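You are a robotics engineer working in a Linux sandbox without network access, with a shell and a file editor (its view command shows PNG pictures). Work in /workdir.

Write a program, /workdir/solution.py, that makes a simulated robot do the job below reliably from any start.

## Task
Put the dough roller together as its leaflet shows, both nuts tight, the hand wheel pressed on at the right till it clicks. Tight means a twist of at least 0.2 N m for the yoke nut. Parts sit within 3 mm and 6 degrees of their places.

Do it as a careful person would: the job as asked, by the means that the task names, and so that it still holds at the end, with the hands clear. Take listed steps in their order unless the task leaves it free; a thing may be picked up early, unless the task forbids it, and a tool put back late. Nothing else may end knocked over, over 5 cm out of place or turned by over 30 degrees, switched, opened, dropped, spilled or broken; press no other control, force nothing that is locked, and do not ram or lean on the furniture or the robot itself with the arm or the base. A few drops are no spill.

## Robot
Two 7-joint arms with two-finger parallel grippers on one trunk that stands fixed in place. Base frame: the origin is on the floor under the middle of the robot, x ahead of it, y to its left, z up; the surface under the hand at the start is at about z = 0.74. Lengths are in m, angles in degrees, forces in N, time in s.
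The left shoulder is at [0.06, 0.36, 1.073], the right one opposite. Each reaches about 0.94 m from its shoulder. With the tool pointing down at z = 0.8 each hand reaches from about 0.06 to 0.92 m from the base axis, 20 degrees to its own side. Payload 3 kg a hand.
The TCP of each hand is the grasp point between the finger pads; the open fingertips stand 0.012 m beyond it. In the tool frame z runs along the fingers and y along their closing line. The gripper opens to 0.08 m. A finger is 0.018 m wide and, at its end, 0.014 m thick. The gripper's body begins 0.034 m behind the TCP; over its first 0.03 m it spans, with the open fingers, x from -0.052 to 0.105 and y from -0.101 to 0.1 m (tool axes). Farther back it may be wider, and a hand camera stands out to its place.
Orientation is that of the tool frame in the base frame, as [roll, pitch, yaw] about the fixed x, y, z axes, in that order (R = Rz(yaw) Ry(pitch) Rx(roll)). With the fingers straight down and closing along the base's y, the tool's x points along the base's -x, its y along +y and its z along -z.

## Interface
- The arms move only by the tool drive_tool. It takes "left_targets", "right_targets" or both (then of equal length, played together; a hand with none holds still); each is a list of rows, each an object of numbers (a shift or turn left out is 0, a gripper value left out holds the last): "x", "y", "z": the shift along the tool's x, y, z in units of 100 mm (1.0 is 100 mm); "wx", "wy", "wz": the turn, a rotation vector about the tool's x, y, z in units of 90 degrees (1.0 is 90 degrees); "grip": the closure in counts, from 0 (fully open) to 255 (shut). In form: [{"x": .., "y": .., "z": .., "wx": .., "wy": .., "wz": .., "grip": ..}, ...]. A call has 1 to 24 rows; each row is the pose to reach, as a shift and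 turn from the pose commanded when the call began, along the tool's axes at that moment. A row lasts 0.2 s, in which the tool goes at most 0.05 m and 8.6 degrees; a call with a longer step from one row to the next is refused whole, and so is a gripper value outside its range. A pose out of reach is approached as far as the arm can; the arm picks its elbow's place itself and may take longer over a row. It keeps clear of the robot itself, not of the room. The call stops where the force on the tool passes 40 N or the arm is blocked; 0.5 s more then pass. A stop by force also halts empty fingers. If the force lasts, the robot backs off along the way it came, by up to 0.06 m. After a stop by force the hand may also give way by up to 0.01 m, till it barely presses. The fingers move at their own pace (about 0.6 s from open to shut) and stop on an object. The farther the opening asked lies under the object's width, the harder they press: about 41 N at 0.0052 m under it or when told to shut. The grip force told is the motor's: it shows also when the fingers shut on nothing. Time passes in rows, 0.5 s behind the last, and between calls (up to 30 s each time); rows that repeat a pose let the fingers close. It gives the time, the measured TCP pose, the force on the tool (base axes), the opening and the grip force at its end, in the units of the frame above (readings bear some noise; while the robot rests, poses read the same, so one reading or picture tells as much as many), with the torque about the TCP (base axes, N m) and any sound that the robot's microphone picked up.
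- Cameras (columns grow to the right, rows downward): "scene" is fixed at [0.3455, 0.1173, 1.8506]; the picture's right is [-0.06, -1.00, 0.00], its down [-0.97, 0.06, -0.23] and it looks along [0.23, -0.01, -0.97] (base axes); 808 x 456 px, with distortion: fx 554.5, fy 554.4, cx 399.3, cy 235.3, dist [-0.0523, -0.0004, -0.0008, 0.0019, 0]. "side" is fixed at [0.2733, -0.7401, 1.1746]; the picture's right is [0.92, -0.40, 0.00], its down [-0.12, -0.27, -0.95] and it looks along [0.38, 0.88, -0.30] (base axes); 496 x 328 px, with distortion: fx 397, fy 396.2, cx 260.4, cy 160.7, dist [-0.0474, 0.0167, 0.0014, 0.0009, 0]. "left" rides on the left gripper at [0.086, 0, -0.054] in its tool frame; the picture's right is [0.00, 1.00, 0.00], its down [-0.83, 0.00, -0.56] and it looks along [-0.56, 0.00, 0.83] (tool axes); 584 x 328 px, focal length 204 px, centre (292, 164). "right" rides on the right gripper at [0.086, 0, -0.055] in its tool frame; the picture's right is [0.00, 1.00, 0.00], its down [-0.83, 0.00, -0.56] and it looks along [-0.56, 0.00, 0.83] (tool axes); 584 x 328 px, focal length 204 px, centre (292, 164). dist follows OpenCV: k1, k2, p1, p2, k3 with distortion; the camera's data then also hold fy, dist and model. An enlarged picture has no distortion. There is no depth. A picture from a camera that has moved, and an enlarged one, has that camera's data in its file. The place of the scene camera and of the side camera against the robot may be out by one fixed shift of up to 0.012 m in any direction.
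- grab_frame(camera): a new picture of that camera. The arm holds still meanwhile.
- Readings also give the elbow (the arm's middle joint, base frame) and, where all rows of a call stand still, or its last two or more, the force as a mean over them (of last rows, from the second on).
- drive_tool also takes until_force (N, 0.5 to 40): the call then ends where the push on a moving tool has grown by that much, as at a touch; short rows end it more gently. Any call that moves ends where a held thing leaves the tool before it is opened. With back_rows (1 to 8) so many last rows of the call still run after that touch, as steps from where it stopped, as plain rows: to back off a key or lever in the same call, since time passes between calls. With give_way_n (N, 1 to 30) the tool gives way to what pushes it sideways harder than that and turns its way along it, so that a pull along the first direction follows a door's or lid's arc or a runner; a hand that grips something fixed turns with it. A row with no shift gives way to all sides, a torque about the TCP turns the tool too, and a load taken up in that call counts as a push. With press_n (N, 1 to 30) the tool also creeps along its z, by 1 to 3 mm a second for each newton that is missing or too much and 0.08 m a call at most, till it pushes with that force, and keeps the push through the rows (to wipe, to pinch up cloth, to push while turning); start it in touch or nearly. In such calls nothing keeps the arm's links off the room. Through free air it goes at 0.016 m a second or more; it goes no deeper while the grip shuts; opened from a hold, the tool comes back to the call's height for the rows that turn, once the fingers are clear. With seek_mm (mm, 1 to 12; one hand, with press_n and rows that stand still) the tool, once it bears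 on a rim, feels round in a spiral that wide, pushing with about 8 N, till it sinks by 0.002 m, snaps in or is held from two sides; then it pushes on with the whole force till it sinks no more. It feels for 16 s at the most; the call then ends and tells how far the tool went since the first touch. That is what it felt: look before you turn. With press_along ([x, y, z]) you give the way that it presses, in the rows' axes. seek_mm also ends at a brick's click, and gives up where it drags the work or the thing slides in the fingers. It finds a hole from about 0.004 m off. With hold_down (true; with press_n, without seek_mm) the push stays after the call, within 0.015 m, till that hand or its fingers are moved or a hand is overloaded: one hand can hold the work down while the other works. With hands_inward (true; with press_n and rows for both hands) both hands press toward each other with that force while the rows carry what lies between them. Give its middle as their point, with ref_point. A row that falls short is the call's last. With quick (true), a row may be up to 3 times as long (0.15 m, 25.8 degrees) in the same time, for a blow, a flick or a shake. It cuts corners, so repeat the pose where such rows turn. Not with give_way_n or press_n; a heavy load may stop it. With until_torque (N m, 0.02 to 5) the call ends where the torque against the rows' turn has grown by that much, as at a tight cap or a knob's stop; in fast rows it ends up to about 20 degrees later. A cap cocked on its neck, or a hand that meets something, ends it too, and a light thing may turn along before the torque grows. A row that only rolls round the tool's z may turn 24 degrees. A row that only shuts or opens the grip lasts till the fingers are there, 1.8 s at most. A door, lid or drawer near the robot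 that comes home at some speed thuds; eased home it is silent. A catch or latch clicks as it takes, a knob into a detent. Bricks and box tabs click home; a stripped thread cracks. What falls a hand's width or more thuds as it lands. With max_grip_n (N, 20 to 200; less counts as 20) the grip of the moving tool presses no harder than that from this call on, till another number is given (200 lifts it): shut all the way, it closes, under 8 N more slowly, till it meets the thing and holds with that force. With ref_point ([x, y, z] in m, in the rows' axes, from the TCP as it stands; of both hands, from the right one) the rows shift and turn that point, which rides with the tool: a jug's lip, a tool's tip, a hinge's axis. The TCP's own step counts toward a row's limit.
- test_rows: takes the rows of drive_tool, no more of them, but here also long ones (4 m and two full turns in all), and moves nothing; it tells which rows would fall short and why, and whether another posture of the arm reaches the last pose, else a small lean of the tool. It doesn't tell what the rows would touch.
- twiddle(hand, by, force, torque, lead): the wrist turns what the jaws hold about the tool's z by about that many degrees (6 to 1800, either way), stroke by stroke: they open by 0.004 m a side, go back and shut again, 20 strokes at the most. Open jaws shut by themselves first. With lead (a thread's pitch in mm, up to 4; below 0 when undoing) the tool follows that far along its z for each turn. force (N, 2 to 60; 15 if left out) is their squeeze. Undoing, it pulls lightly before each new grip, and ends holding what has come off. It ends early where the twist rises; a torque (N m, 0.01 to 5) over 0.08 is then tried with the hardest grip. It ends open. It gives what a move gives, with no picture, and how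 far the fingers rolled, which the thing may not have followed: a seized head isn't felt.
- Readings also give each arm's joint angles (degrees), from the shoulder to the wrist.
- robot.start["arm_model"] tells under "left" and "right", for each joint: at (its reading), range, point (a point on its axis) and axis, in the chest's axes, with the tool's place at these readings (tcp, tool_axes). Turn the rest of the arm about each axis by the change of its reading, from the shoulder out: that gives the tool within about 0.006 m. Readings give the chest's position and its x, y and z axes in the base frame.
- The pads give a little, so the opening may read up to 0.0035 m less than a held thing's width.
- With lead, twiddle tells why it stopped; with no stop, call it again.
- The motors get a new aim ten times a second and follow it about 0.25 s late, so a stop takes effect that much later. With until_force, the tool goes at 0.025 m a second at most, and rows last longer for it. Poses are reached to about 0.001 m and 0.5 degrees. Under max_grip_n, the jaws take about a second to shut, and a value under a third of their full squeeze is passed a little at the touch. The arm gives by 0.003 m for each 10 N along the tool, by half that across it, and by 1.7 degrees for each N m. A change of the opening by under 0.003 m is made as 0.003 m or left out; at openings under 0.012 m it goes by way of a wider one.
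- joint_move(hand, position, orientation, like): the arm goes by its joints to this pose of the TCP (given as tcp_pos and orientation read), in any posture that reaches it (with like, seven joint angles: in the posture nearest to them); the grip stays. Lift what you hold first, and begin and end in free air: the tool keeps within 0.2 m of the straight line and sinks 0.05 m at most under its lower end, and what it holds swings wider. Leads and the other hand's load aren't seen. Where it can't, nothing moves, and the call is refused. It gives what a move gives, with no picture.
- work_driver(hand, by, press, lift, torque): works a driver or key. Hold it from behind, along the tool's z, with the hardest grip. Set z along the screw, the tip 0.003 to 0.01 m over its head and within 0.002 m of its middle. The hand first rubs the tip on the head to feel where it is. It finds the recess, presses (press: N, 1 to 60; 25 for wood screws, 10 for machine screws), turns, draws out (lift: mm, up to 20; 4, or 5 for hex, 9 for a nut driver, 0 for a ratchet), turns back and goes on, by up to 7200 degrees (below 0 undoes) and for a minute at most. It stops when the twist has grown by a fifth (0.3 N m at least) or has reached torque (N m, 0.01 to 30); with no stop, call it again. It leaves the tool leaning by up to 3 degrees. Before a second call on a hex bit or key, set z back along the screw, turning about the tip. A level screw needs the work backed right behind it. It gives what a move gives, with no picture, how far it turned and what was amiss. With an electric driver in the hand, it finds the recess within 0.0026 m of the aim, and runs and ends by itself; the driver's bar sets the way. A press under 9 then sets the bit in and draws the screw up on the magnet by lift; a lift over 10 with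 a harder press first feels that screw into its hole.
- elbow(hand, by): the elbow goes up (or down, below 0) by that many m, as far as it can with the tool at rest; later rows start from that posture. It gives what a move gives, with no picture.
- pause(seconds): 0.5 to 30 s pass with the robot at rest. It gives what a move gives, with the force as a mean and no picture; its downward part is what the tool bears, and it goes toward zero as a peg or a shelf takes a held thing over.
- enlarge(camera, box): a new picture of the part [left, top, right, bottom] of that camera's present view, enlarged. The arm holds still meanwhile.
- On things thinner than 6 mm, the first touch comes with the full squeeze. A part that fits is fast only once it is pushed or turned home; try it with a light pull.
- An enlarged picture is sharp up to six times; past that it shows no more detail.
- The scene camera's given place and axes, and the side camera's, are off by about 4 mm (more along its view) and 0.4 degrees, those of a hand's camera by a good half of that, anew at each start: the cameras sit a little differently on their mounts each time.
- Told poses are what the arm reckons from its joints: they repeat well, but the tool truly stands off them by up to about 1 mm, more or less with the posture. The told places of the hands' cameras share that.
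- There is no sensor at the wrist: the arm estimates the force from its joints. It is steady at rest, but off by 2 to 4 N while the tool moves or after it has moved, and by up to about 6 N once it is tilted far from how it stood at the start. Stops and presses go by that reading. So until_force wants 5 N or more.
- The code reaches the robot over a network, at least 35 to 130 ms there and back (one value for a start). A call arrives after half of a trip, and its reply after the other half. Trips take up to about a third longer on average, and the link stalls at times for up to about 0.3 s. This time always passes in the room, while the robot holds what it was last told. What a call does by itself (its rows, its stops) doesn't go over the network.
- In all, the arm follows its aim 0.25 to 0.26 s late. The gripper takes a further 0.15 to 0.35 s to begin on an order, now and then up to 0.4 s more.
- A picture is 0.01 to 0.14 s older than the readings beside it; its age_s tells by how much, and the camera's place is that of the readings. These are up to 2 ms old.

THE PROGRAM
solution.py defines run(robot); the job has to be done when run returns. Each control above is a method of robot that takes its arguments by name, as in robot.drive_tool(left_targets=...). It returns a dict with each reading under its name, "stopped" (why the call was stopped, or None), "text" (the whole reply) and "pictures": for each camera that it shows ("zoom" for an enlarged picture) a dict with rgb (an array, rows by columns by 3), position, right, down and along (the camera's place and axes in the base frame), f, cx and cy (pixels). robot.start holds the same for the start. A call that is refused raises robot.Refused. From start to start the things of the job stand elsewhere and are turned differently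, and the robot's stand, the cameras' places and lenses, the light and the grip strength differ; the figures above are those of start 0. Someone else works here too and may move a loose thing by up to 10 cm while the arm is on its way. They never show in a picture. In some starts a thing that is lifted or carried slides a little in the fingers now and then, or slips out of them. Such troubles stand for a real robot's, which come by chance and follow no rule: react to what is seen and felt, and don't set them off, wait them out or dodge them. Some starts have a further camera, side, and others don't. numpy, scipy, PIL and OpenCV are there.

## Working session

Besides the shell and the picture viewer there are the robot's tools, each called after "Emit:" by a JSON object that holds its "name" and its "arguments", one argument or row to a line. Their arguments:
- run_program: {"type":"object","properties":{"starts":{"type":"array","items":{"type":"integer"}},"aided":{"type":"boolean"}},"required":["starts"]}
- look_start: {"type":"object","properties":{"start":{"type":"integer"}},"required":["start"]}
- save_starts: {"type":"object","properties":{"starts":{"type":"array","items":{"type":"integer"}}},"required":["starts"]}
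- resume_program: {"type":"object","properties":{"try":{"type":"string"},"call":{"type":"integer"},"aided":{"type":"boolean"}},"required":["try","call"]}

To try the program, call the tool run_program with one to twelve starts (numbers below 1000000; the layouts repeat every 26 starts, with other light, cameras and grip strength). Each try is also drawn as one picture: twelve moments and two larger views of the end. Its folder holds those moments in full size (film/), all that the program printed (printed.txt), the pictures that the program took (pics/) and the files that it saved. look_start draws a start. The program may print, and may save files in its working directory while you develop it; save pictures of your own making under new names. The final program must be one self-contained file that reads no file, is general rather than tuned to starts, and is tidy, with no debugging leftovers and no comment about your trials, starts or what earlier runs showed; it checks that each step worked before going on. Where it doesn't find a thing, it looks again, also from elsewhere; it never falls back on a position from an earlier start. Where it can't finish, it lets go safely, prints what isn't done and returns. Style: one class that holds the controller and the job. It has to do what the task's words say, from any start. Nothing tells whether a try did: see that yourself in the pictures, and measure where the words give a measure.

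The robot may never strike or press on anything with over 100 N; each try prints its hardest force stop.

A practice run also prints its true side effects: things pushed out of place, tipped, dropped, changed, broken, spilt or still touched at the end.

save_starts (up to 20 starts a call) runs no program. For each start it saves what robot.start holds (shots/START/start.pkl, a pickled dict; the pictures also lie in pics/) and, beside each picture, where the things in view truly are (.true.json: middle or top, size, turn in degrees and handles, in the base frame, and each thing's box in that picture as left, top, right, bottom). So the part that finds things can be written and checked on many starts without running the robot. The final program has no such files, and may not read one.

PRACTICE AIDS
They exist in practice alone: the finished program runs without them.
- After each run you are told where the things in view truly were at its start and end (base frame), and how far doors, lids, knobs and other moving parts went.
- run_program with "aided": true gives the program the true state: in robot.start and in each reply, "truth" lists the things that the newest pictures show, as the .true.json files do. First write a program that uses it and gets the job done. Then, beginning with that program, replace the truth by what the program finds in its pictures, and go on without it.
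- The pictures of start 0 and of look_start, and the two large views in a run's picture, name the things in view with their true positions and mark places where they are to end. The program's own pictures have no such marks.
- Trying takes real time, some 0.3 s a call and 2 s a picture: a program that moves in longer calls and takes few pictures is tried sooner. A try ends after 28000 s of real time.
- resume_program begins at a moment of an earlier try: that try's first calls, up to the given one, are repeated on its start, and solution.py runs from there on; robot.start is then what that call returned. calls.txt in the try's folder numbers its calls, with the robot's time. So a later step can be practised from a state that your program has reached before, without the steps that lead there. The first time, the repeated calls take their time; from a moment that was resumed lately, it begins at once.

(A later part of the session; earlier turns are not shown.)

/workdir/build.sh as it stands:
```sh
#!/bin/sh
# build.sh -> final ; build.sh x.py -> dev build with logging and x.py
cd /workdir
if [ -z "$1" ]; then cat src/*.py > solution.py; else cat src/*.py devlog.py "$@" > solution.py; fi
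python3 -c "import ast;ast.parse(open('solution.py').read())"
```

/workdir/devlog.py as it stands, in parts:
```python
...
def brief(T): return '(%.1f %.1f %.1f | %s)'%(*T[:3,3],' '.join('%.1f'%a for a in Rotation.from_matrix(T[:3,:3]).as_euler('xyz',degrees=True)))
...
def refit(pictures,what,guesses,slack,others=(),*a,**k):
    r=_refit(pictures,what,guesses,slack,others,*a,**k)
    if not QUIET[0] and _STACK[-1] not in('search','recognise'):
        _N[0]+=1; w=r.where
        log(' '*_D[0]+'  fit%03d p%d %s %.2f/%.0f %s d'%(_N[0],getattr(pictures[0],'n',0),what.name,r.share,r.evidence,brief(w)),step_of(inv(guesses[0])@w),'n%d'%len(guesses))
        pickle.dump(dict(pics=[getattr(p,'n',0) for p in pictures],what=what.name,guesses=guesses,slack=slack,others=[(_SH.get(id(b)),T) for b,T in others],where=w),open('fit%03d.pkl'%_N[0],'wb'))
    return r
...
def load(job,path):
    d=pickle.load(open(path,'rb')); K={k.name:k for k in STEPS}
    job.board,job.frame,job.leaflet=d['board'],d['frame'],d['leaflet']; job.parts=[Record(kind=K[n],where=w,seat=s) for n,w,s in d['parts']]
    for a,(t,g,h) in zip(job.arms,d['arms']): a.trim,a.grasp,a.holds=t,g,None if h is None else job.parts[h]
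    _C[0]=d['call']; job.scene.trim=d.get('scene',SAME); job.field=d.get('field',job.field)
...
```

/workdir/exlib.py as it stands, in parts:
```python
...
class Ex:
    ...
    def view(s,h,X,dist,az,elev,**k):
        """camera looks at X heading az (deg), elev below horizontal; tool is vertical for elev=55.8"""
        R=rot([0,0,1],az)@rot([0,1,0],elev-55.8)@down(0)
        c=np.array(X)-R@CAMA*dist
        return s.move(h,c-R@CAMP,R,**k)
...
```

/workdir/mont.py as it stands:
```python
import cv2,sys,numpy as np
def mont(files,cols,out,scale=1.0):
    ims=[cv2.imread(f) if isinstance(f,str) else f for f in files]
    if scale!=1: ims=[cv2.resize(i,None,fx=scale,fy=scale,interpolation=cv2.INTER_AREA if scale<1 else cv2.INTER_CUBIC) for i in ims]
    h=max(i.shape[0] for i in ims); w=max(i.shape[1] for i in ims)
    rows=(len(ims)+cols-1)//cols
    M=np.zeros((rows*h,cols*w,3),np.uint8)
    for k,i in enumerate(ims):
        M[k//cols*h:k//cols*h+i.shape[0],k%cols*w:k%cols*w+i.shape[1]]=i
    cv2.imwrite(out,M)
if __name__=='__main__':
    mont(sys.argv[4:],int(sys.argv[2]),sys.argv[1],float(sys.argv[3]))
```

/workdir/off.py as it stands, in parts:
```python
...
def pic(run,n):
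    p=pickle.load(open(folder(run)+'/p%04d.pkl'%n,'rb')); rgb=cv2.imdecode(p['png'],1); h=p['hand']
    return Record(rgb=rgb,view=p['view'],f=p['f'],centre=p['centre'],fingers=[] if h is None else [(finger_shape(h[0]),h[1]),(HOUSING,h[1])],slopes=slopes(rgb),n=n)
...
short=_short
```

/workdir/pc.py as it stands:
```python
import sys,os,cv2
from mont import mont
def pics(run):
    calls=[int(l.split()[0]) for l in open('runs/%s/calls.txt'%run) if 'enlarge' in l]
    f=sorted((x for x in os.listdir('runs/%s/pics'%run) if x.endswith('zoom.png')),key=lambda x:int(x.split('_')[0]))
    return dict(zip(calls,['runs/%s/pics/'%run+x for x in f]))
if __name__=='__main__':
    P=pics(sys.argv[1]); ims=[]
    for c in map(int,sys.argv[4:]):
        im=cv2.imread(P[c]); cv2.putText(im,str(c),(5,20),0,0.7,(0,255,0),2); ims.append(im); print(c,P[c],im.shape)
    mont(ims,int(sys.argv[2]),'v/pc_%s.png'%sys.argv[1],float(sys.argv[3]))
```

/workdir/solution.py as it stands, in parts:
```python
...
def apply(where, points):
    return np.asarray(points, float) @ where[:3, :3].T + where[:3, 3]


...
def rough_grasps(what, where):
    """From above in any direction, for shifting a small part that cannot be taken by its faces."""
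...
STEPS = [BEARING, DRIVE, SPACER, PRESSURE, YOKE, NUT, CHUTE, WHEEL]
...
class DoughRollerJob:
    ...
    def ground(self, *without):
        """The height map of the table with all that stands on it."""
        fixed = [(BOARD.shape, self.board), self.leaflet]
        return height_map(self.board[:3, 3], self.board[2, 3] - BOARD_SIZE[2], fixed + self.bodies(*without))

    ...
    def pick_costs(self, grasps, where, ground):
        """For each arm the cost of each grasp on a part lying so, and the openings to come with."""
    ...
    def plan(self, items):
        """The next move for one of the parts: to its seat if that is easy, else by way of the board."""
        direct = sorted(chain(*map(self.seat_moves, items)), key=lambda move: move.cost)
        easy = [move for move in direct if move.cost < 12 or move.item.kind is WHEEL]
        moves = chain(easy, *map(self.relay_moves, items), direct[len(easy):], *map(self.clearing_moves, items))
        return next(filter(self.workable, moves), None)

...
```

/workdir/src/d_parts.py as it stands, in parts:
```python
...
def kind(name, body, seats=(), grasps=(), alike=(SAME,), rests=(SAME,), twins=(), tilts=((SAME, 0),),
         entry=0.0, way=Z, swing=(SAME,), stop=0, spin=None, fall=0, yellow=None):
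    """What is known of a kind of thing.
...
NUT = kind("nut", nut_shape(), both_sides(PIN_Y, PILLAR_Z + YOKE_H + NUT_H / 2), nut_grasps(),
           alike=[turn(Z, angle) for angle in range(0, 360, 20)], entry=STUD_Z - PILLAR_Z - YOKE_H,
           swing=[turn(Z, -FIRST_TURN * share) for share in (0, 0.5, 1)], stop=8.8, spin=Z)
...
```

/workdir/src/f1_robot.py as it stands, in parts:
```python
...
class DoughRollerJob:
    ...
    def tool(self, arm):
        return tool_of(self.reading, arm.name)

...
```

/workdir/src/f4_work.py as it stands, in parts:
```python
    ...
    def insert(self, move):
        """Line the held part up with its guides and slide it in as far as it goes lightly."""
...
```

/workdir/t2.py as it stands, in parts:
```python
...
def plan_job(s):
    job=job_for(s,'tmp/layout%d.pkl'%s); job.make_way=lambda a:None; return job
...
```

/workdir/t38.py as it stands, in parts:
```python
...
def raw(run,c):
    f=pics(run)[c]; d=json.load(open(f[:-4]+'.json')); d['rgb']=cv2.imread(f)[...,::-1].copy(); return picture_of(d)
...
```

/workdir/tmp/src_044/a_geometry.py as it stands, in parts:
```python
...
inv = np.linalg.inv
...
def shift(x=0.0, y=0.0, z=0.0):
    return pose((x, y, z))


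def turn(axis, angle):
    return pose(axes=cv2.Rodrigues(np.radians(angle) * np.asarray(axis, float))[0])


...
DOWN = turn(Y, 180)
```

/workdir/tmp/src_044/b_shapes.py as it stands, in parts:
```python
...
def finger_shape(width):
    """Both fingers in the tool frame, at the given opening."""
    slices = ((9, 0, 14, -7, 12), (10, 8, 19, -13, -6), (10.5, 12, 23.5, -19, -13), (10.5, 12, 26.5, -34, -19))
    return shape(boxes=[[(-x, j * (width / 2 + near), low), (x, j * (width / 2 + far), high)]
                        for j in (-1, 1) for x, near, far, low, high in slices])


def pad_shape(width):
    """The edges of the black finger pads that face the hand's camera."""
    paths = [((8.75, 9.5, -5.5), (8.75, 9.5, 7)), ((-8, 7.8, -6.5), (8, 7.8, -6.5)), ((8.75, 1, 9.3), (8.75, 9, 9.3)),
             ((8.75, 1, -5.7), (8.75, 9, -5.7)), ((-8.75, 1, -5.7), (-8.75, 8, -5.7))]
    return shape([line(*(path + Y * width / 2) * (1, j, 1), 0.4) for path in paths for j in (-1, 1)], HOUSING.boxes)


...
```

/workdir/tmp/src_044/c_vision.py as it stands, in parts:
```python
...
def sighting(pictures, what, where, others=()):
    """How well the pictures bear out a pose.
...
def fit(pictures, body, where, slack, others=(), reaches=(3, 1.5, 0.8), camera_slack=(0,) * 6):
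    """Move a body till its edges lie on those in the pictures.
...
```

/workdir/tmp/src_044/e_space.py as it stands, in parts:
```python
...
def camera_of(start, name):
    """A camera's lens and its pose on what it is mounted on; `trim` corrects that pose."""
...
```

View /workdir/v/pc_059_start71.png

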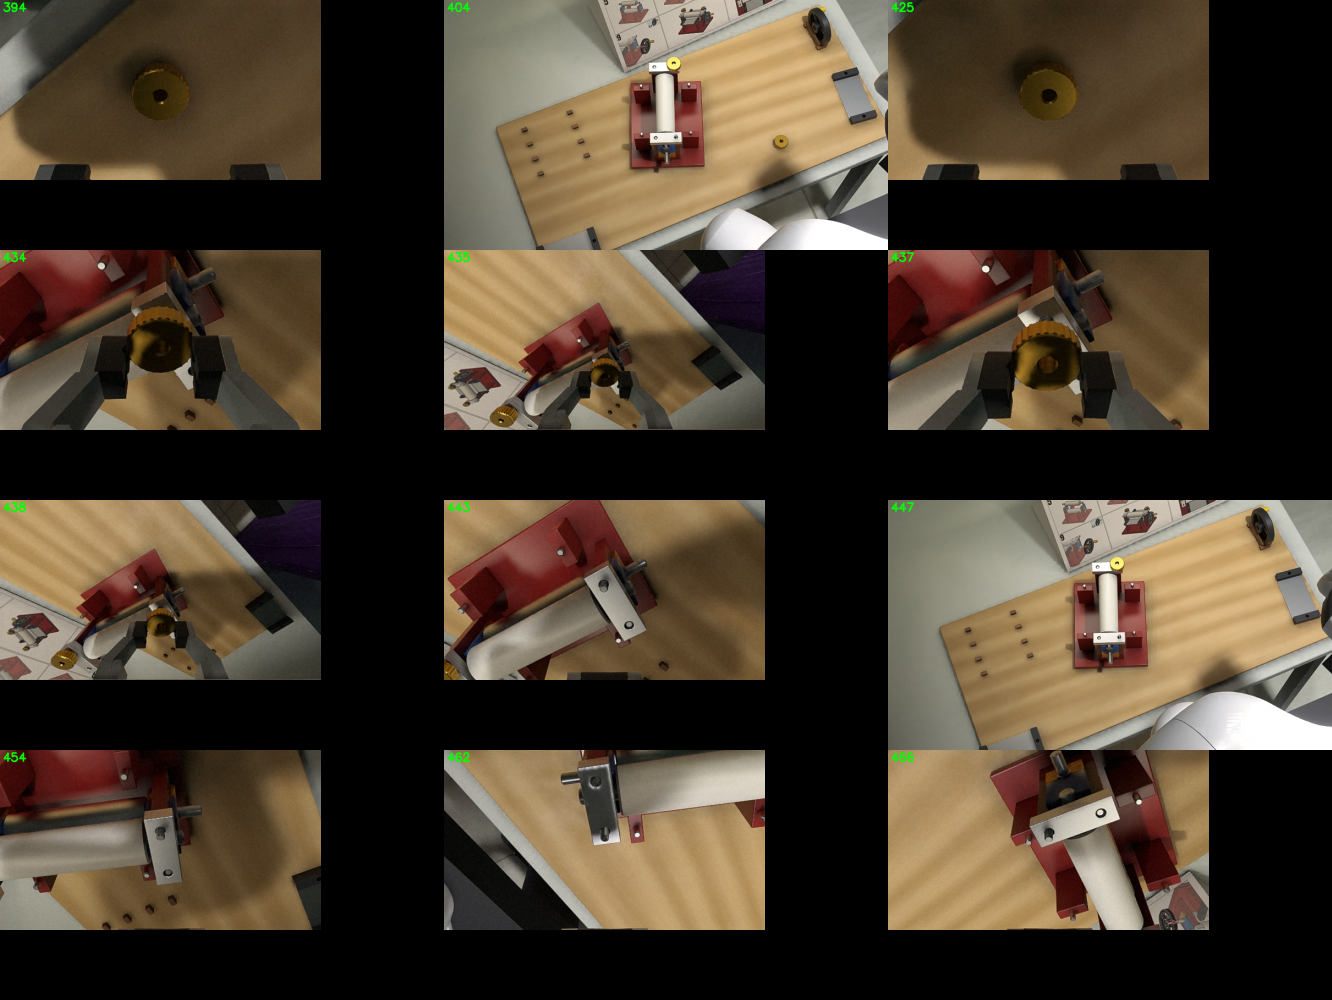

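```bash
cd /workdir; export OMP_NUM_THREADS=1; cat t38.py | head -30; python3 pc.py 059_start71 2 1.2 434 437; cat $(python3 -c "
from pc import pics
print(pics('059_start71')[437].replace('.png','.json'))"); cat > probe.py <<'E'
def run(robot):
    print(robot.start['text'][:1200])
E
cp probe.py solution.py
```

```text
from off import *
from pc import pics
def raw(run,c):
    f=pics(run)[c]; d=json.load(open(f[:-4]+'.json')); d['rgb']=cv2.imread(f)[...,::-1].copy(); return picture_of(d)
def seated(F,n=6): return [(k.shape,F@s) for k in STEPS[:5] for s in k.seats]
def frame_in(p,guesses):
    best=[]
    for g in guesses:
        m=scan(p,FRAME.shape,[g@turn(Z,y) for y in range(-8,9,2)],25,1.5)[0][1]
        best+= [refit([p],FRAME,[x],(4,2,0.1,3),seated(x),(6,4,2,1,0.8)) for x in (g,m)]
    return max(best,key=lambda s:s.evidence)
if __name__=='__main__':
    run=sys.argv[1]; A,B=[shift(float(a),float(b),755)@turn(Z,float(c)) for a,b,c in (sys.argv[2].split(','),sys.argv[3].split(','))]
    for c in map(int,sys.argv[4:]):
        p=raw(run,c); s=frame_in(p,[A,B,between(A,B,.5) if 'between' in globals() else A]); print(c,'%.2f/%.0f'%(s.share,s.evidence),brief(s.where),'cam',p.view[:3,3].round(),p.view[:3,2])
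434 runs/059_start71/pics/483_zoom.png (328, 584, 3)
437 runs/059_start71/pics/487_zoom.png (328, 584, 3)
{"position": [0.3398, 0.3388, 0.9814], "right": [-0.6232, 0.782, 0.0054], "down": [0.7141, 0.5663, 0.4114], "along": [0.3186, 0.2603, -0.9114], "f": 496.5, "cx": 288.4, "cy": 48.6, "age_s": 0.04}
```

View /workdir/v/pc_059_start71.png

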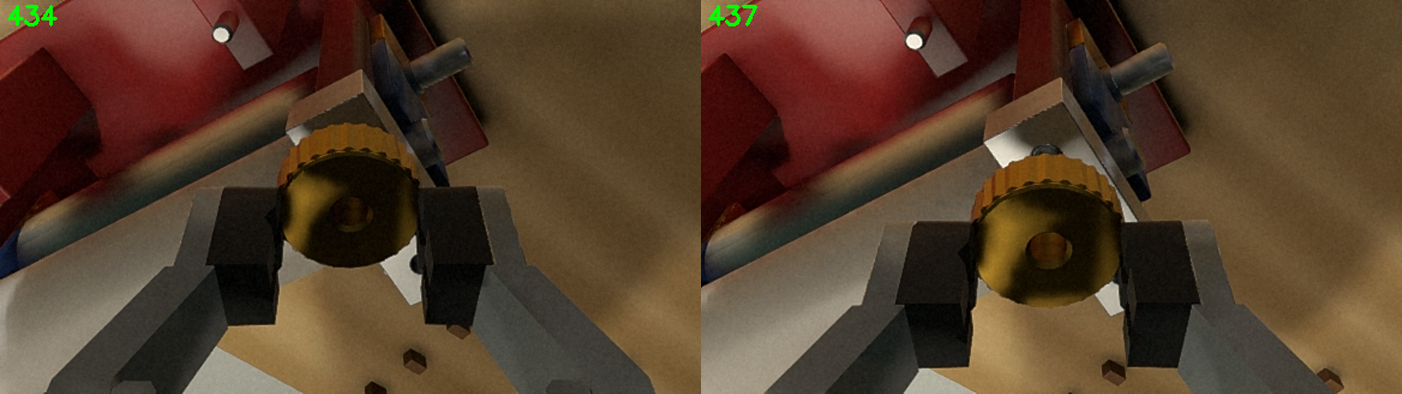

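Emit:
{"name": "resume_program", "arguments": {
  "try": "059_start71",
  "call": 440
}}

```text
start 71: the program ran to its end; ended at 655 s after 0 calls; force stops 0; side effects: none; picture: runs/060_start71/film.png
truly, at the start (base frame, m): roller frame middle [0.474, 0.375, 0.818], turned 159.0 degrees; drive roller middle [0.564, 0.593, 0.772], turned 0.0 degrees; pressure roller middle [0.494, 0.602, 0.772], turned 0.0 degrees; bronze bearing middle [0.379, 0.662, 0.763], turned 147.0 degrees; blue spacer middle [0.287, 0.363, 0.77], turned 80.0 degrees; roller yoke middle [0.327, 0.207, 0.758], turned 15.0 degrees; dough chute middle [0.303, 0.653, 0.759], turned -93.0 degrees; bronze bearing middle [0.294, 0.417, 0.763], turned 33.0 degrees; blue spacer middle [0.304, 0.304, 0.77], turned 134.0 degrees; roller yoke middle [0.564, 0.053, 0.758], turned -66.0 degrees; dough chute middle [0.378, -0.014, 0.759], turned 173.0 degrees; yoke nut middle [0.313, 0.124, 0.759], turned 131.0 degrees; yoke nut middle [0.409, 0.089, 0.759], turned 177.0 degrees; hand wheel middle [0.542, -0.02, 0.792], turned 180.0 degrees; dough roller board middle [0.443, 0.327, 0.755], turned -90.0 degrees; dough roller leaflet middle [0.738, 0.208, 0.873], turned -86.0 degrees
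truly, at the end (base frame, m): roller frame middle [0.474, 0.375, 0.818], turned 159.0 degrees; drive roller middle [0.466, 0.379, 0.818], turned -112.0 degrees; pressure roller middle [0.474, 0.376, 0.855], turned -112.0 degrees; bronze bearing middle [0.544, 0.348, 0.808], turned 158.0 degrees; blue spacer middle [0.405, 0.403, 0.837], turned 158.0 degrees; roller yoke middle [0.544, 0.348, 0.869], turned -22.0 degrees; dough chute middle [0.303, 0.653, 0.759], turned -93.0 degrees; bronze bearing middle [0.404, 0.402, 0.808], turned -22.0 degrees; blue spacer middle [0.544, 0.348, 0.837], turned 159.0 degrees; roller yoke middle [0.405, 0.403, 0.869], turned 159.0 degrees; dough chute middle [0.378, -0.014, 0.759], turned 173.0 degrees; yoke nut middle [0.322, 0.4, 0.762], turned -40.0 degrees; yoke nut middle [0.537, 0.33, 0.882], turned -15.0 degrees; hand wheel middle [0.542, -0.02, 0.792], turned 180.0 degrees; dough roller board middle [0.443, 0.327, 0.755], turned -90.0 degrees; dough roller leaflet middle [0.738, 0.208, 0.873], turned -86.0 degrees
time: 655.2
left_tcp_pos: [0.3998, 0.3866, 0.9059]
left_orientation: [179.6, -10.2, -141.2]
left_wrist_force: [0.9, -2.5, 1.3]
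left_torque: [0.16, -0.03, 0.05]
left_width: 0.0
left_grasp_force: 28.4
left_joint angles: [-0.9, -13.7, -5.6, 160.4, 5.6, 42.2, 28.1]
left_elbow: [0.0651, 0.3679, 1.3992]
right_tcp_pos: [0.3296, -0.4167, 1.1731]
right_orientation: [179.8, 0.2, 168.1]
right_wrist_force: [1.8, 1.1, -0.1]
right_torque: [-0.16, 0.09, -0.04]
right_width: 0.0799
right_grasp_force: 0.0
right_joint angles: [-4.4, -53.4, -5.3, 147.7, -4.1, 85.4, 4.7]
right_elbow: [-0.145, -0.3521, 1.3272]
left joints allow a turn about the tool's z of: [280.0, -90.0]
chest position: [0.0005, 0.0003, 1.0731]
chest axes: [[1.0, 0.0, -0.0005], [0.0, 1.0, -0.0003], [0.0005, 0.0003, 1.0]]
stopped in row 4 (left hand): the held thing left the tool; the commanded pose is now the measured one
```

```bash
cd /workdir; export OMP_NUM_THREADS=1; cat > t42.py <<'E'
from t38 import *
st=pickle.load(open('shots/57/start.pkl','rb')); mount=camera_of(st,'left').mount
def in_hand(run,c,width=26.3):
    p=raw(run,c); tool=p.view@inv(mount); pads=kind('pads',pad_shape(width)); told=p.view; best=None
    for off in product((-4,0,4),(-4,0,4),(-8,-4,0,4,8)):
        p.view=told@shift(*off); fit([p],pads.shape,tool,np.zeros((6,6)),(),(4,2,1,0.5),(4,4,6,0,0,0.3)); s=sighting([p],pads,tool)
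        if best is None or s.evidence>best[0]: best=(s.evidence,s.share,p.view)
    p.view=best[2]; p.fingers=[(finger_shape(width),tool)]
    G=[tool@shift(x,0,z)@turn(Y,a)@DOWN for x in (-8,-4,0,4,8) for z in (4,8,12,16) for a in (-24,-12,0,12,24)]
    s=refit([p],NUT,G,(2,0.5,0.8,4),axes=tool[:3,[2,0,1]])
    print(c,'pads %.2f'%best[1],'nut %.2f/%.0f'%(s.share,s.evidence),'in tool',brief(inv(tool)@s.where),'axis',s.where[:3,2],'tool z',tool[:3,2])
if __name__=='__main__':
    for c in map(int,sys.argv[2:]): in_hand(sys.argv[1],c)
E
python3 t42.py 059_start71 434 437;  python3 t42.py 059_start81 508 511
```

```text
434 pads 0.63 nut 0.47/34 in tool (-0.1 -0.1 16.4 | 179.7 11.1 180.0) axis [0.01 0.02 1.  ] tool z [-0.17 -0.13 -0.98]
437 pads 0.68 nut 0.50/37 in tool (-0.1 -0.0 16.4 | 179.7 11.0 180.0) axis [-0.01 -0.01  1.  ] tool z [-0.14 -0.1  -0.98]
508 pads 0.74 nut 0.44/45 in tool (-0.6 -0.0 9.9 | -179.8 -12.0 -180.0) axis [-0.   -0.01  1.  ] tool z [ 0.21 -0.01 -0.98]
511 pads 0.74 nut 0.31/39 in tool (-0.6 -0.0 9.9 | -179.8 -12.0 -180.0) axis [ 0.   -0.01  1.  ] tool z [ 0.21 -0.01 -0.98]
```

```bash
cd /workdir; export OMP_NUM_THREADS=1; ./build.sh; cat > t43.py <<'E'
from t2 import *
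def staged(s,upto,frame=None):
    job=plan_job(s)
    if frame is not None: job.frame=frame
    for what in STEPS[:upto]:
        for p,seat in zip([p for p in job.parts if p.kind is what],what.seats): p.seat=seat
    return job
if __name__=='__main__':
    job=staged(3,5,shift(657,-207,752)@turn(Z,134))
    nuts=[p for p in job.parts if p.kind is NUT]; nuts[0].seat=NUT.seats[0]; n=nuts[1]; n.where=shift(557,-144,759)
    print(apply(inv(job.frame),n.where[:3,3]))
    t=time.time(); print(short(job.plan([n])),time.time()-t)
    g=job.ground(n)
    for G in (NUT.grasps,rough_grasps(NUT,n.where)):
        c,o=job.pick_costs(G,n.where,g); print(len(G.tools),np.isfinite(c).sum(1),c.min(1))
        for side in (0,1):
            for i in np.argsort(c[side])[:3]: print(side,c[side,i],brief(n.where@G.tools[i]),G.widths[i],o[i])
E
python3 t43.py; python3 pc.py 059_start81 3 0.7 398 403 457 612 618 651 656 677 >/dev/null
```

```text
[114.78  28.17   7.  ]
None 5.043970346450806
180 [0 0] [inf inf]
0 inf (557.0 -144.0 767.0 | 180.0 0.0 180.0) 28 0.0
0 inf (557.0 -144.0 767.0 | 180.0 0.0 -0.0) 28 0.0
0 inf (557.0 -144.0 769.5 | 180.0 0.0 180.0) 28 0.0
1 inf (557.0 -144.0 767.0 | 180.0 0.0 180.0) 28 0.0
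1 inf (557.0 -144.0 767.0 | 180.0 0.0 -0.0) 28 0.0
1 inf (557.0 -144.0 769.5 | 180.0 0.0 180.0) 28 0.0
990 [0 0] [inf inf]
0 inf (557.0 -144.0 762.0 | 180.0 0.0 180.0) 28.0 0.0
0 inf (557.0 -144.0 762.0 | 180.0 0.0 -0.0) 28.0 0.0
0 inf (557.0 -144.0 768.0 | 180.0 0.0 180.0) 28.0 0.0
1 inf (557.0 -144.0 762.0 | 180.0 0.0 180.0) 28.0 0.0
1 inf (557.0 -144.0 762.0 | 180.0 0.0 -0.0) 28.0 0.0
1 inf (557.0 -144.0 768.0 | 180.0 0.0 180.0) 28.0 0.0
```

View /workdir/v/pc_059_start81.png

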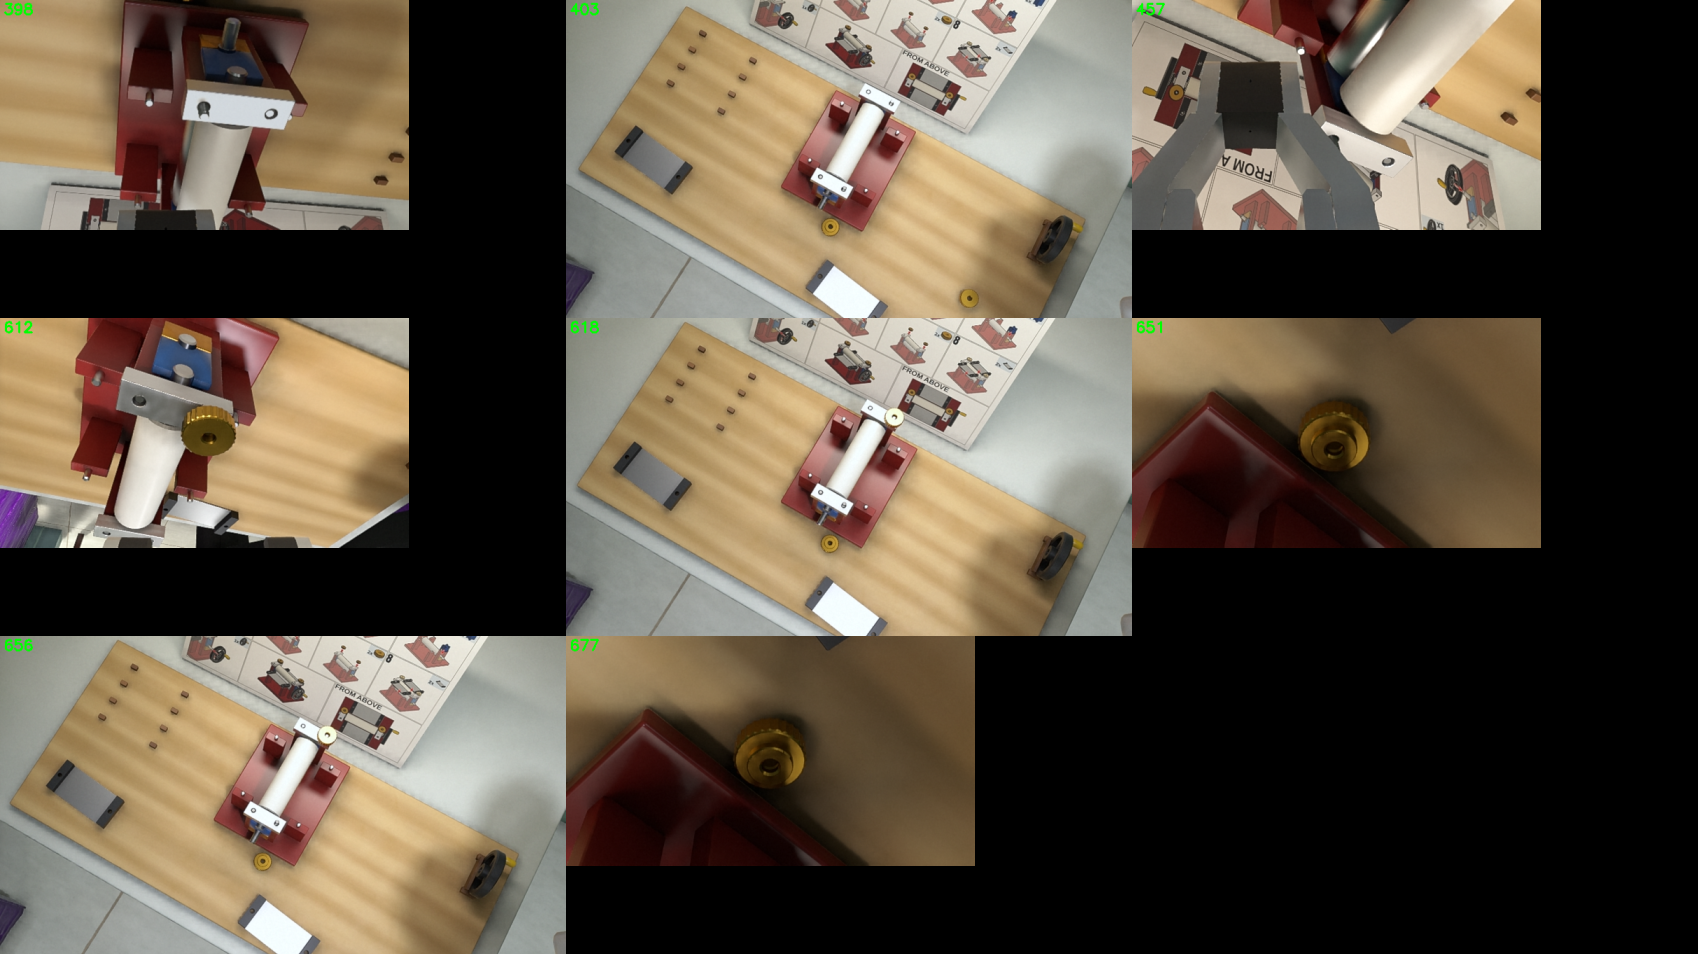

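```bash
cd /workdir; export OMP_NUM_THREADS=1; grep -n "locate #.*<nut\|check_seat\|fit.* nut " runs/058_start78/log.txt | awk -F: '$1>600' | grep -n "nut" | cut -c1-130 | head -30; grep "locate #.*<nut\|fit.* nut \|rec.* nut " runs/057_start57/log.txt | cut -c1-120 | tail -22
```

```text
2:690:    fit260 p611 nut 0.50/39 (617.2 95.7 882.3 | 0.9 -0.3 120.5) d [-0.18 -0.41  0.45  0.82 -0.26  0.  ] n6
4:695:> locate #620 t850 right <nut (637.1 -206.5 758.8 | 0.0 0.0 0.0)>
5:696:   fit261 p621 nut 0.50/38 (637.0 -209.2 759.2 | -0.1 -0.1 -0.0) d [-0.11 -2.66  0.4  -0.05 -0.05 -0.  ] n4
6:697:   fit262 p621 nut 0.51/40 (636.8 -209.1 759.4 | -0.1 -0.1 0.0) d [-0.14  0.1   0.26 -0.05 -0.04 -0.  ] n1
8:714:     fit266 p630 nut 0.11/-5 (734.1 1.2 881.9 | -0.1 -0.2 -179.3) d [-0.57  0.42 -0.07 -0.05 -0.1   0.  ] n6
9:720:     fit271 p640 nut 0.02/-32 (733.6 2.5 882.4 | 0.0 0.2 -178.9) d [-0.89 -0.08  0.73  0.05  0.36 -0.  ] n6
10:723:     fit274 p646 nut 0.04/-29 (735.3 3.0 880.8 | 0.7 0.2 -178.9) d [-0.99 -0.49 -0.87  0.73  0.35  0.  ] n6
11:726:     fit277 p650 nut 0.04/-26 (733.4 1.7 881.5 | 0.2 -0.1 -178.9) d [-0.01 -1.18  0.16  0.23  0.01 -0.  ] n6
12:746:> locate #676 t910 right <nut (681.9 -107.9 758.8 | 0.0 0.0 0.0)>
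13:747:   fit285 p677 nut 0.66/62 (681.8 -109.7 759.1 | 0.1 -0.0 -0.0) d [-0.04 -1.8   0.31  0.08 -0.03 -0.  ] n4
14:748:   fit286 p677 nut 0.67/63 (681.8 -109.9 759.3 | 0.1 -0.1 -0.0) d [-0.09 -0.14  0.25  0.05 -0.02  0.  ] n1
15:758:    fit288 p685 nut 0.46/36 (732.5 2.8 898.0 | 0.4 -0.2 -18.7) d [-0.29 -0.31 -0.4   0.35 -0.24  0.  ] n1
16:759:    fit289 p685 nut 0.49/36 (732.5 2.8 898.0 | 0.3 -0.0 -18.7) d [-0.21 -0.3  -0.42  0.23 -0.13  0.  ] n36
17:766:    fit292 p688 nut 0.39/35 (733.7 1.7 897.7 | -0.1 0.0 -19.1) d [ 0.24  0.05  0.32 -0.22  0.11 -0.  ] n1
18:767:    fit293 p688 nut 0.39/35 (733.6 1.6 897.8 | -0.2 0.1 -19.1) d [ 0.17 -0.07  0.41 -0.34  0.16 -0.  ] n36
20:870:    fit298 p778 nut 0.41/27 (732.5 1.4 882.1 | -0.1 0.3 -19.3) d [ 0.21 -0.16  0.27 -0.14  0.32 -0.  ] n6
    rec097 p601 nut 0.04/-26 (439.2 -10.0 747.4 | -0.0 -0.1 -0.0)
    rec098 p602 nut 0.01/-44 (441.4 113.3 759.4 | -0.0 -0.0 0.0)
    rec099 p603 nut 0.03/-33 (527.6 15.8 747.4 | -0.0 0.0 0.0)
    rec100 p604 nut 0.18/-13 (635.4 231.0 751.9 | -11.9 -15.6 2.2)
    rec101 p605 nut 0.20/4 (609.9 91.6 759.3 | 0.0 0.0 -0.0)
    rec102 p606 nut 0.00/-45 (527.5 175.2 759.4 | -0.0 0.0 -0.0)
    rec103 p614 nut 0.60/53 (495.2 487.1 882.3 | 0.0 -0.2 -0.0)
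    rec104 p615 nut 0.14/-12 (450.1 491.6 887.1 | -1.4 -25.5 -0.0)
    rec105 p619 nut 0.42/41 (467.2 351.1 885.6 | -32.0 7.4 1.7)
    rec106 p620 nut 0.00/0 (551.5 336.7 759.4 | 0.0 0.0 0.0)
    rec107 p621 nut 0.01/-12 (559.5 394.2 759.3 | 0.0 0.0 -0.0)
> locate #627 t771 left <nut (467.2 351.1 885.6 | -32.0 7.4 1.7)>
   fit108 p628 nut 0.55/48 (469.3 350.7 884.4 | -33.0 6.5 2.3) d [ 2.23  0.13 -1.03 -1.12 -1.11  0.  ] n4
   fit109 p628 nut 0.57/50 (469.5 350.9 883.8 | -32.8 6.4 2.3) d [ 0.25  0.41 -0.42  0.22 -0.15  0.  ] n1
   rec110 p628 nut 0.55/48 (469.4 350.8 884.2 | -33.0 6.4 2.3)
    fit111 p636 nut 0.48/38 (478.4 338.0 899.2 | 0.1 -0.1 -96.5) d [-0.33  0.41 -0.04  0.05 -0.07 -0.  ] n1
    fit112 p636 nut 0.50/40 (478.9 337.6 898.8 | 0.4 -0.4 -96.5) d [ 0.02  1.04 -0.51  0.38 -0.35  0.  ] n36
    fit115 p639 nut 0.43/35 (477.6 338.5 896.8 | 0.0 -0.1 -96.4) d [-0.14  0.4   0.03 -0.05 -0.01 -0.  ] n1
    fit116 p639 nut 0.44/37 (478.2 338.0 896.3 | 0.3 -0.4 -96.4) d [ 0.25  1.03 -0.43  0.29 -0.28  0.  ] n36
    fit119 p645 nut 0.20/-8 (478.2 338.3 897.6 | -1.1 0.7 -96.4) d [ 0.41  0.72  0.96 -0.85  0.5   0.01] n1
    fit120 p645 nut 0.34/35 (478.2 338.0 896.3 | -9.4 4.9 -96.8) d [ 0.65  0.71 -0.3  -9.07  4.72  0.02] n36
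    fit125 p735 nut 0.50/40 (477.7 337.8 882.0 | 0.0 -0.2 -96.6) d [-0.46 -0.31  0.15  0.04 -0.2   0.  ] n6
```

```bash
cd /workdir; export OMP_NUM_THREADS=1; python3 - <<'E'
from off import *
ims=[]
for run,ns in (('058_start78',(621,677,778)),('057_start57',(628,645,735))):
    for n in ns:
        im=pic(run,n).rgb[...,::-1].copy(); cv2.putText(im,'%s %d'%(run,n),(5,20),0,0.7,(0,255,0),2); ims.append(im)
mont(ims,3,'v/m.png',1.0)
E
python3 - <<'E'
import cv2,sys
sys.path.insert(0,'/workdir')
from pc import pics
P=pics('059_start81')
a=[cv2.resize(cv2.imread(P[c])[90:250,200:380],None,fx=4,fy=4,interpolation=cv2.INTER_CUBIC) for c in (651,677)]
import numpy as np
cv2.imwrite('/workdir/v/m2.png',(np.clip(np.hstack(a)/255.*1.5,0,1)**0.8*255).astype('uint8'))
E
```

```text
(no output)
```

View /workdir/v/m.png

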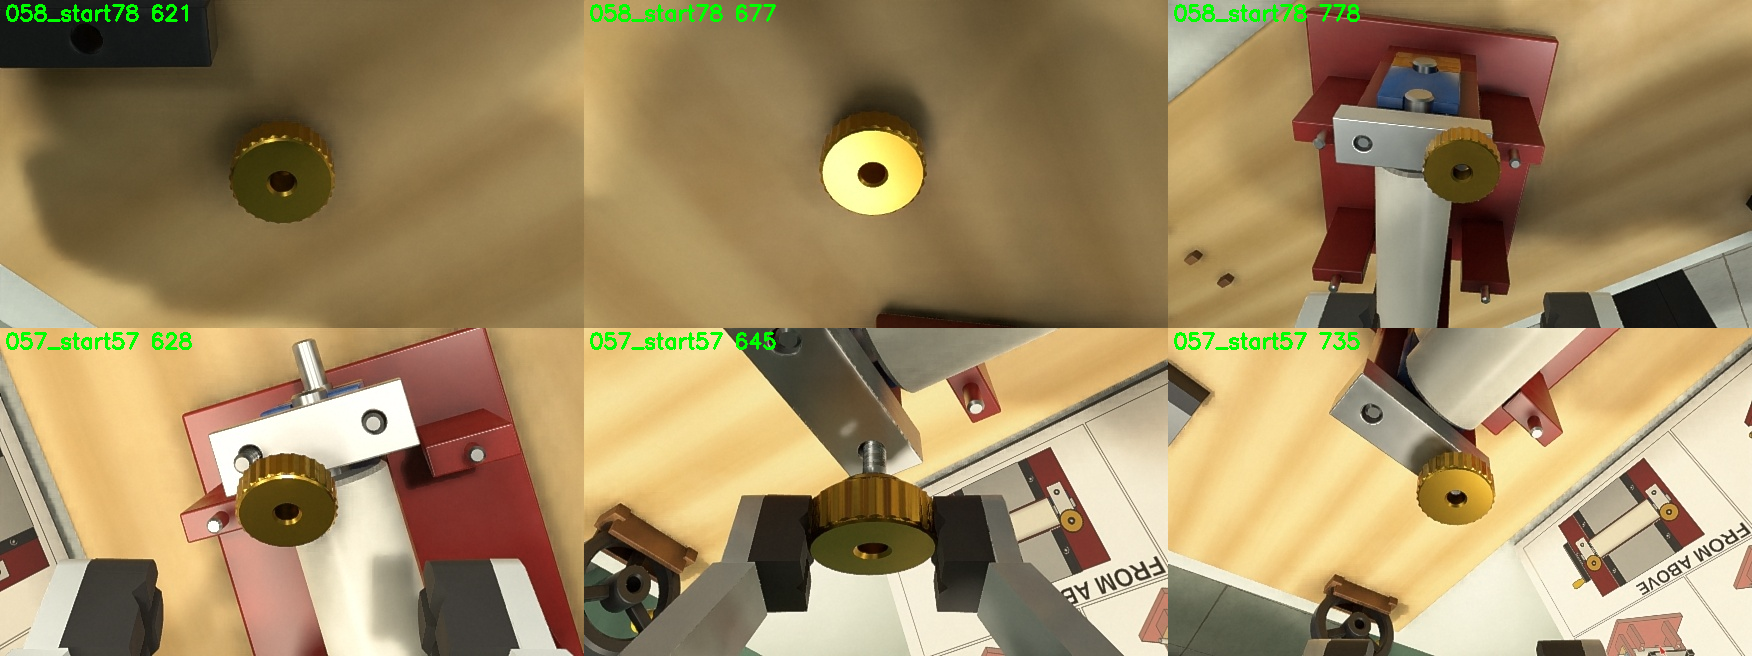

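View /workdir/v/m2.png

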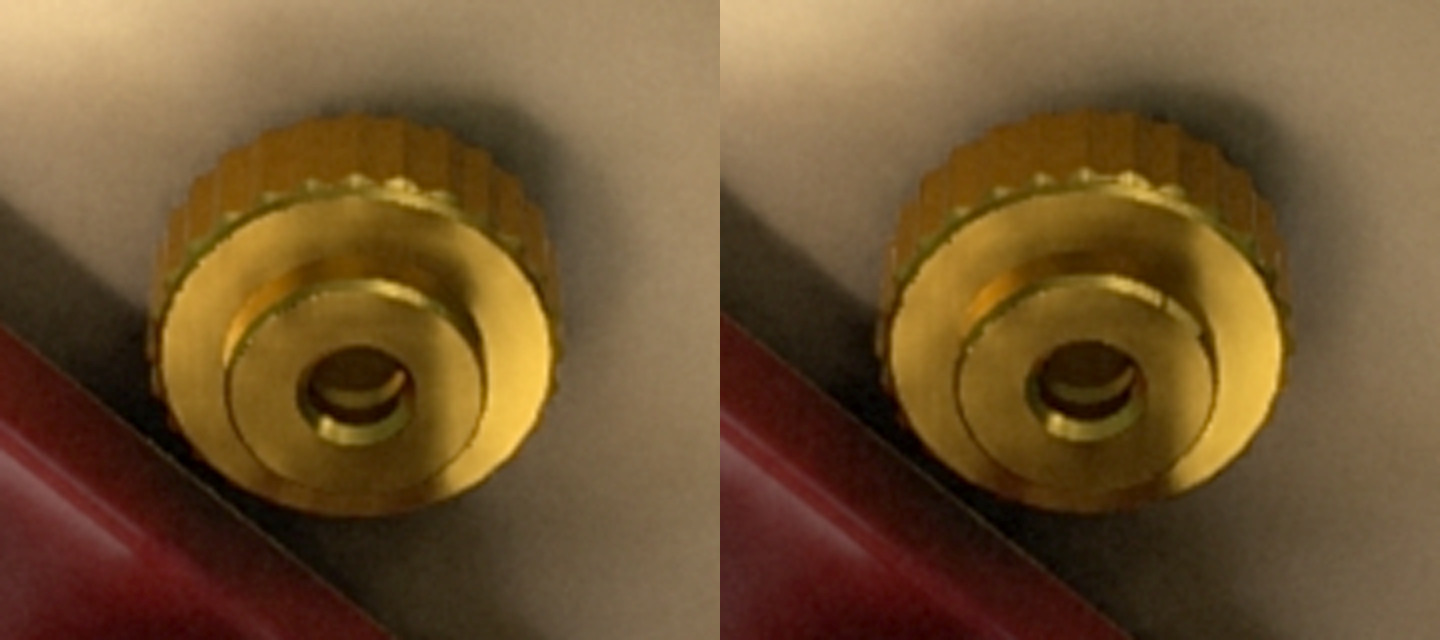

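```bash
cd /workdir; ls; wc -l src/*.py; cmp solution.py tmp/solution_059.py && echo same
```

```text
build.sh
cal_left0.pkl
cams.py
chk.py
chk58.py
dev.py
devlog.py
e1.py
e2.py
e3.py
e4.py
e5.py
e6.py
e7.py
e8.py
e9.py
ed.py
empty.py
emu.py
ex1.py
ex2.py
ex3.py
ex4.py
exlib.py
g1.py
g1b.py
g2.py
geo.py
kin_test.py
lg.py
lint.py
mont.py
off.py
pc.py
pics
pm.py
probe.py
runs
sf.py
shots
show.py
solution.py
src
start0
strokes.py
t1.py
t10.py
t11.py
t12.py
t13.py
t14.py
t15.py
t16.py
t17.py
t18.py
t19.py
t2.py
t20.py
t21.py
t22.py
t23.py
t24.py
t25.py
t26.py
t27.py
t28.py
t29.py
t3.py
t30.py
t31.py
t32.py
t33.py
t34.py
t35.py
t36.py
t37.py
t38.py
t39.py
t4.py
t40.py
t41.py
t42.py
t43.py
t5.py
t6.py
t7.py
t8.py
t9.py
t_kin.py
t_v1.py
t_v2.py
tmp
v
x1.py
x10.py
x11.py
x12.py
x2.py
x3.py
x30.py
x31.py
x32.py
x33.py
x34.py
x4.py
x5.py
x6.py
x7.py
x8.py
x9.py
    88 src/a_geometry.py
   241 src/b_shapes.py
   262 src/c_vision.py
   261 src/d_parts.py
   271 src/e_space.py
   224 src/f1_robot.py
   153 src/f2_find.py
   212 src/f3_plan.py
   388 src/f4_work.py
  2100 total
same
```

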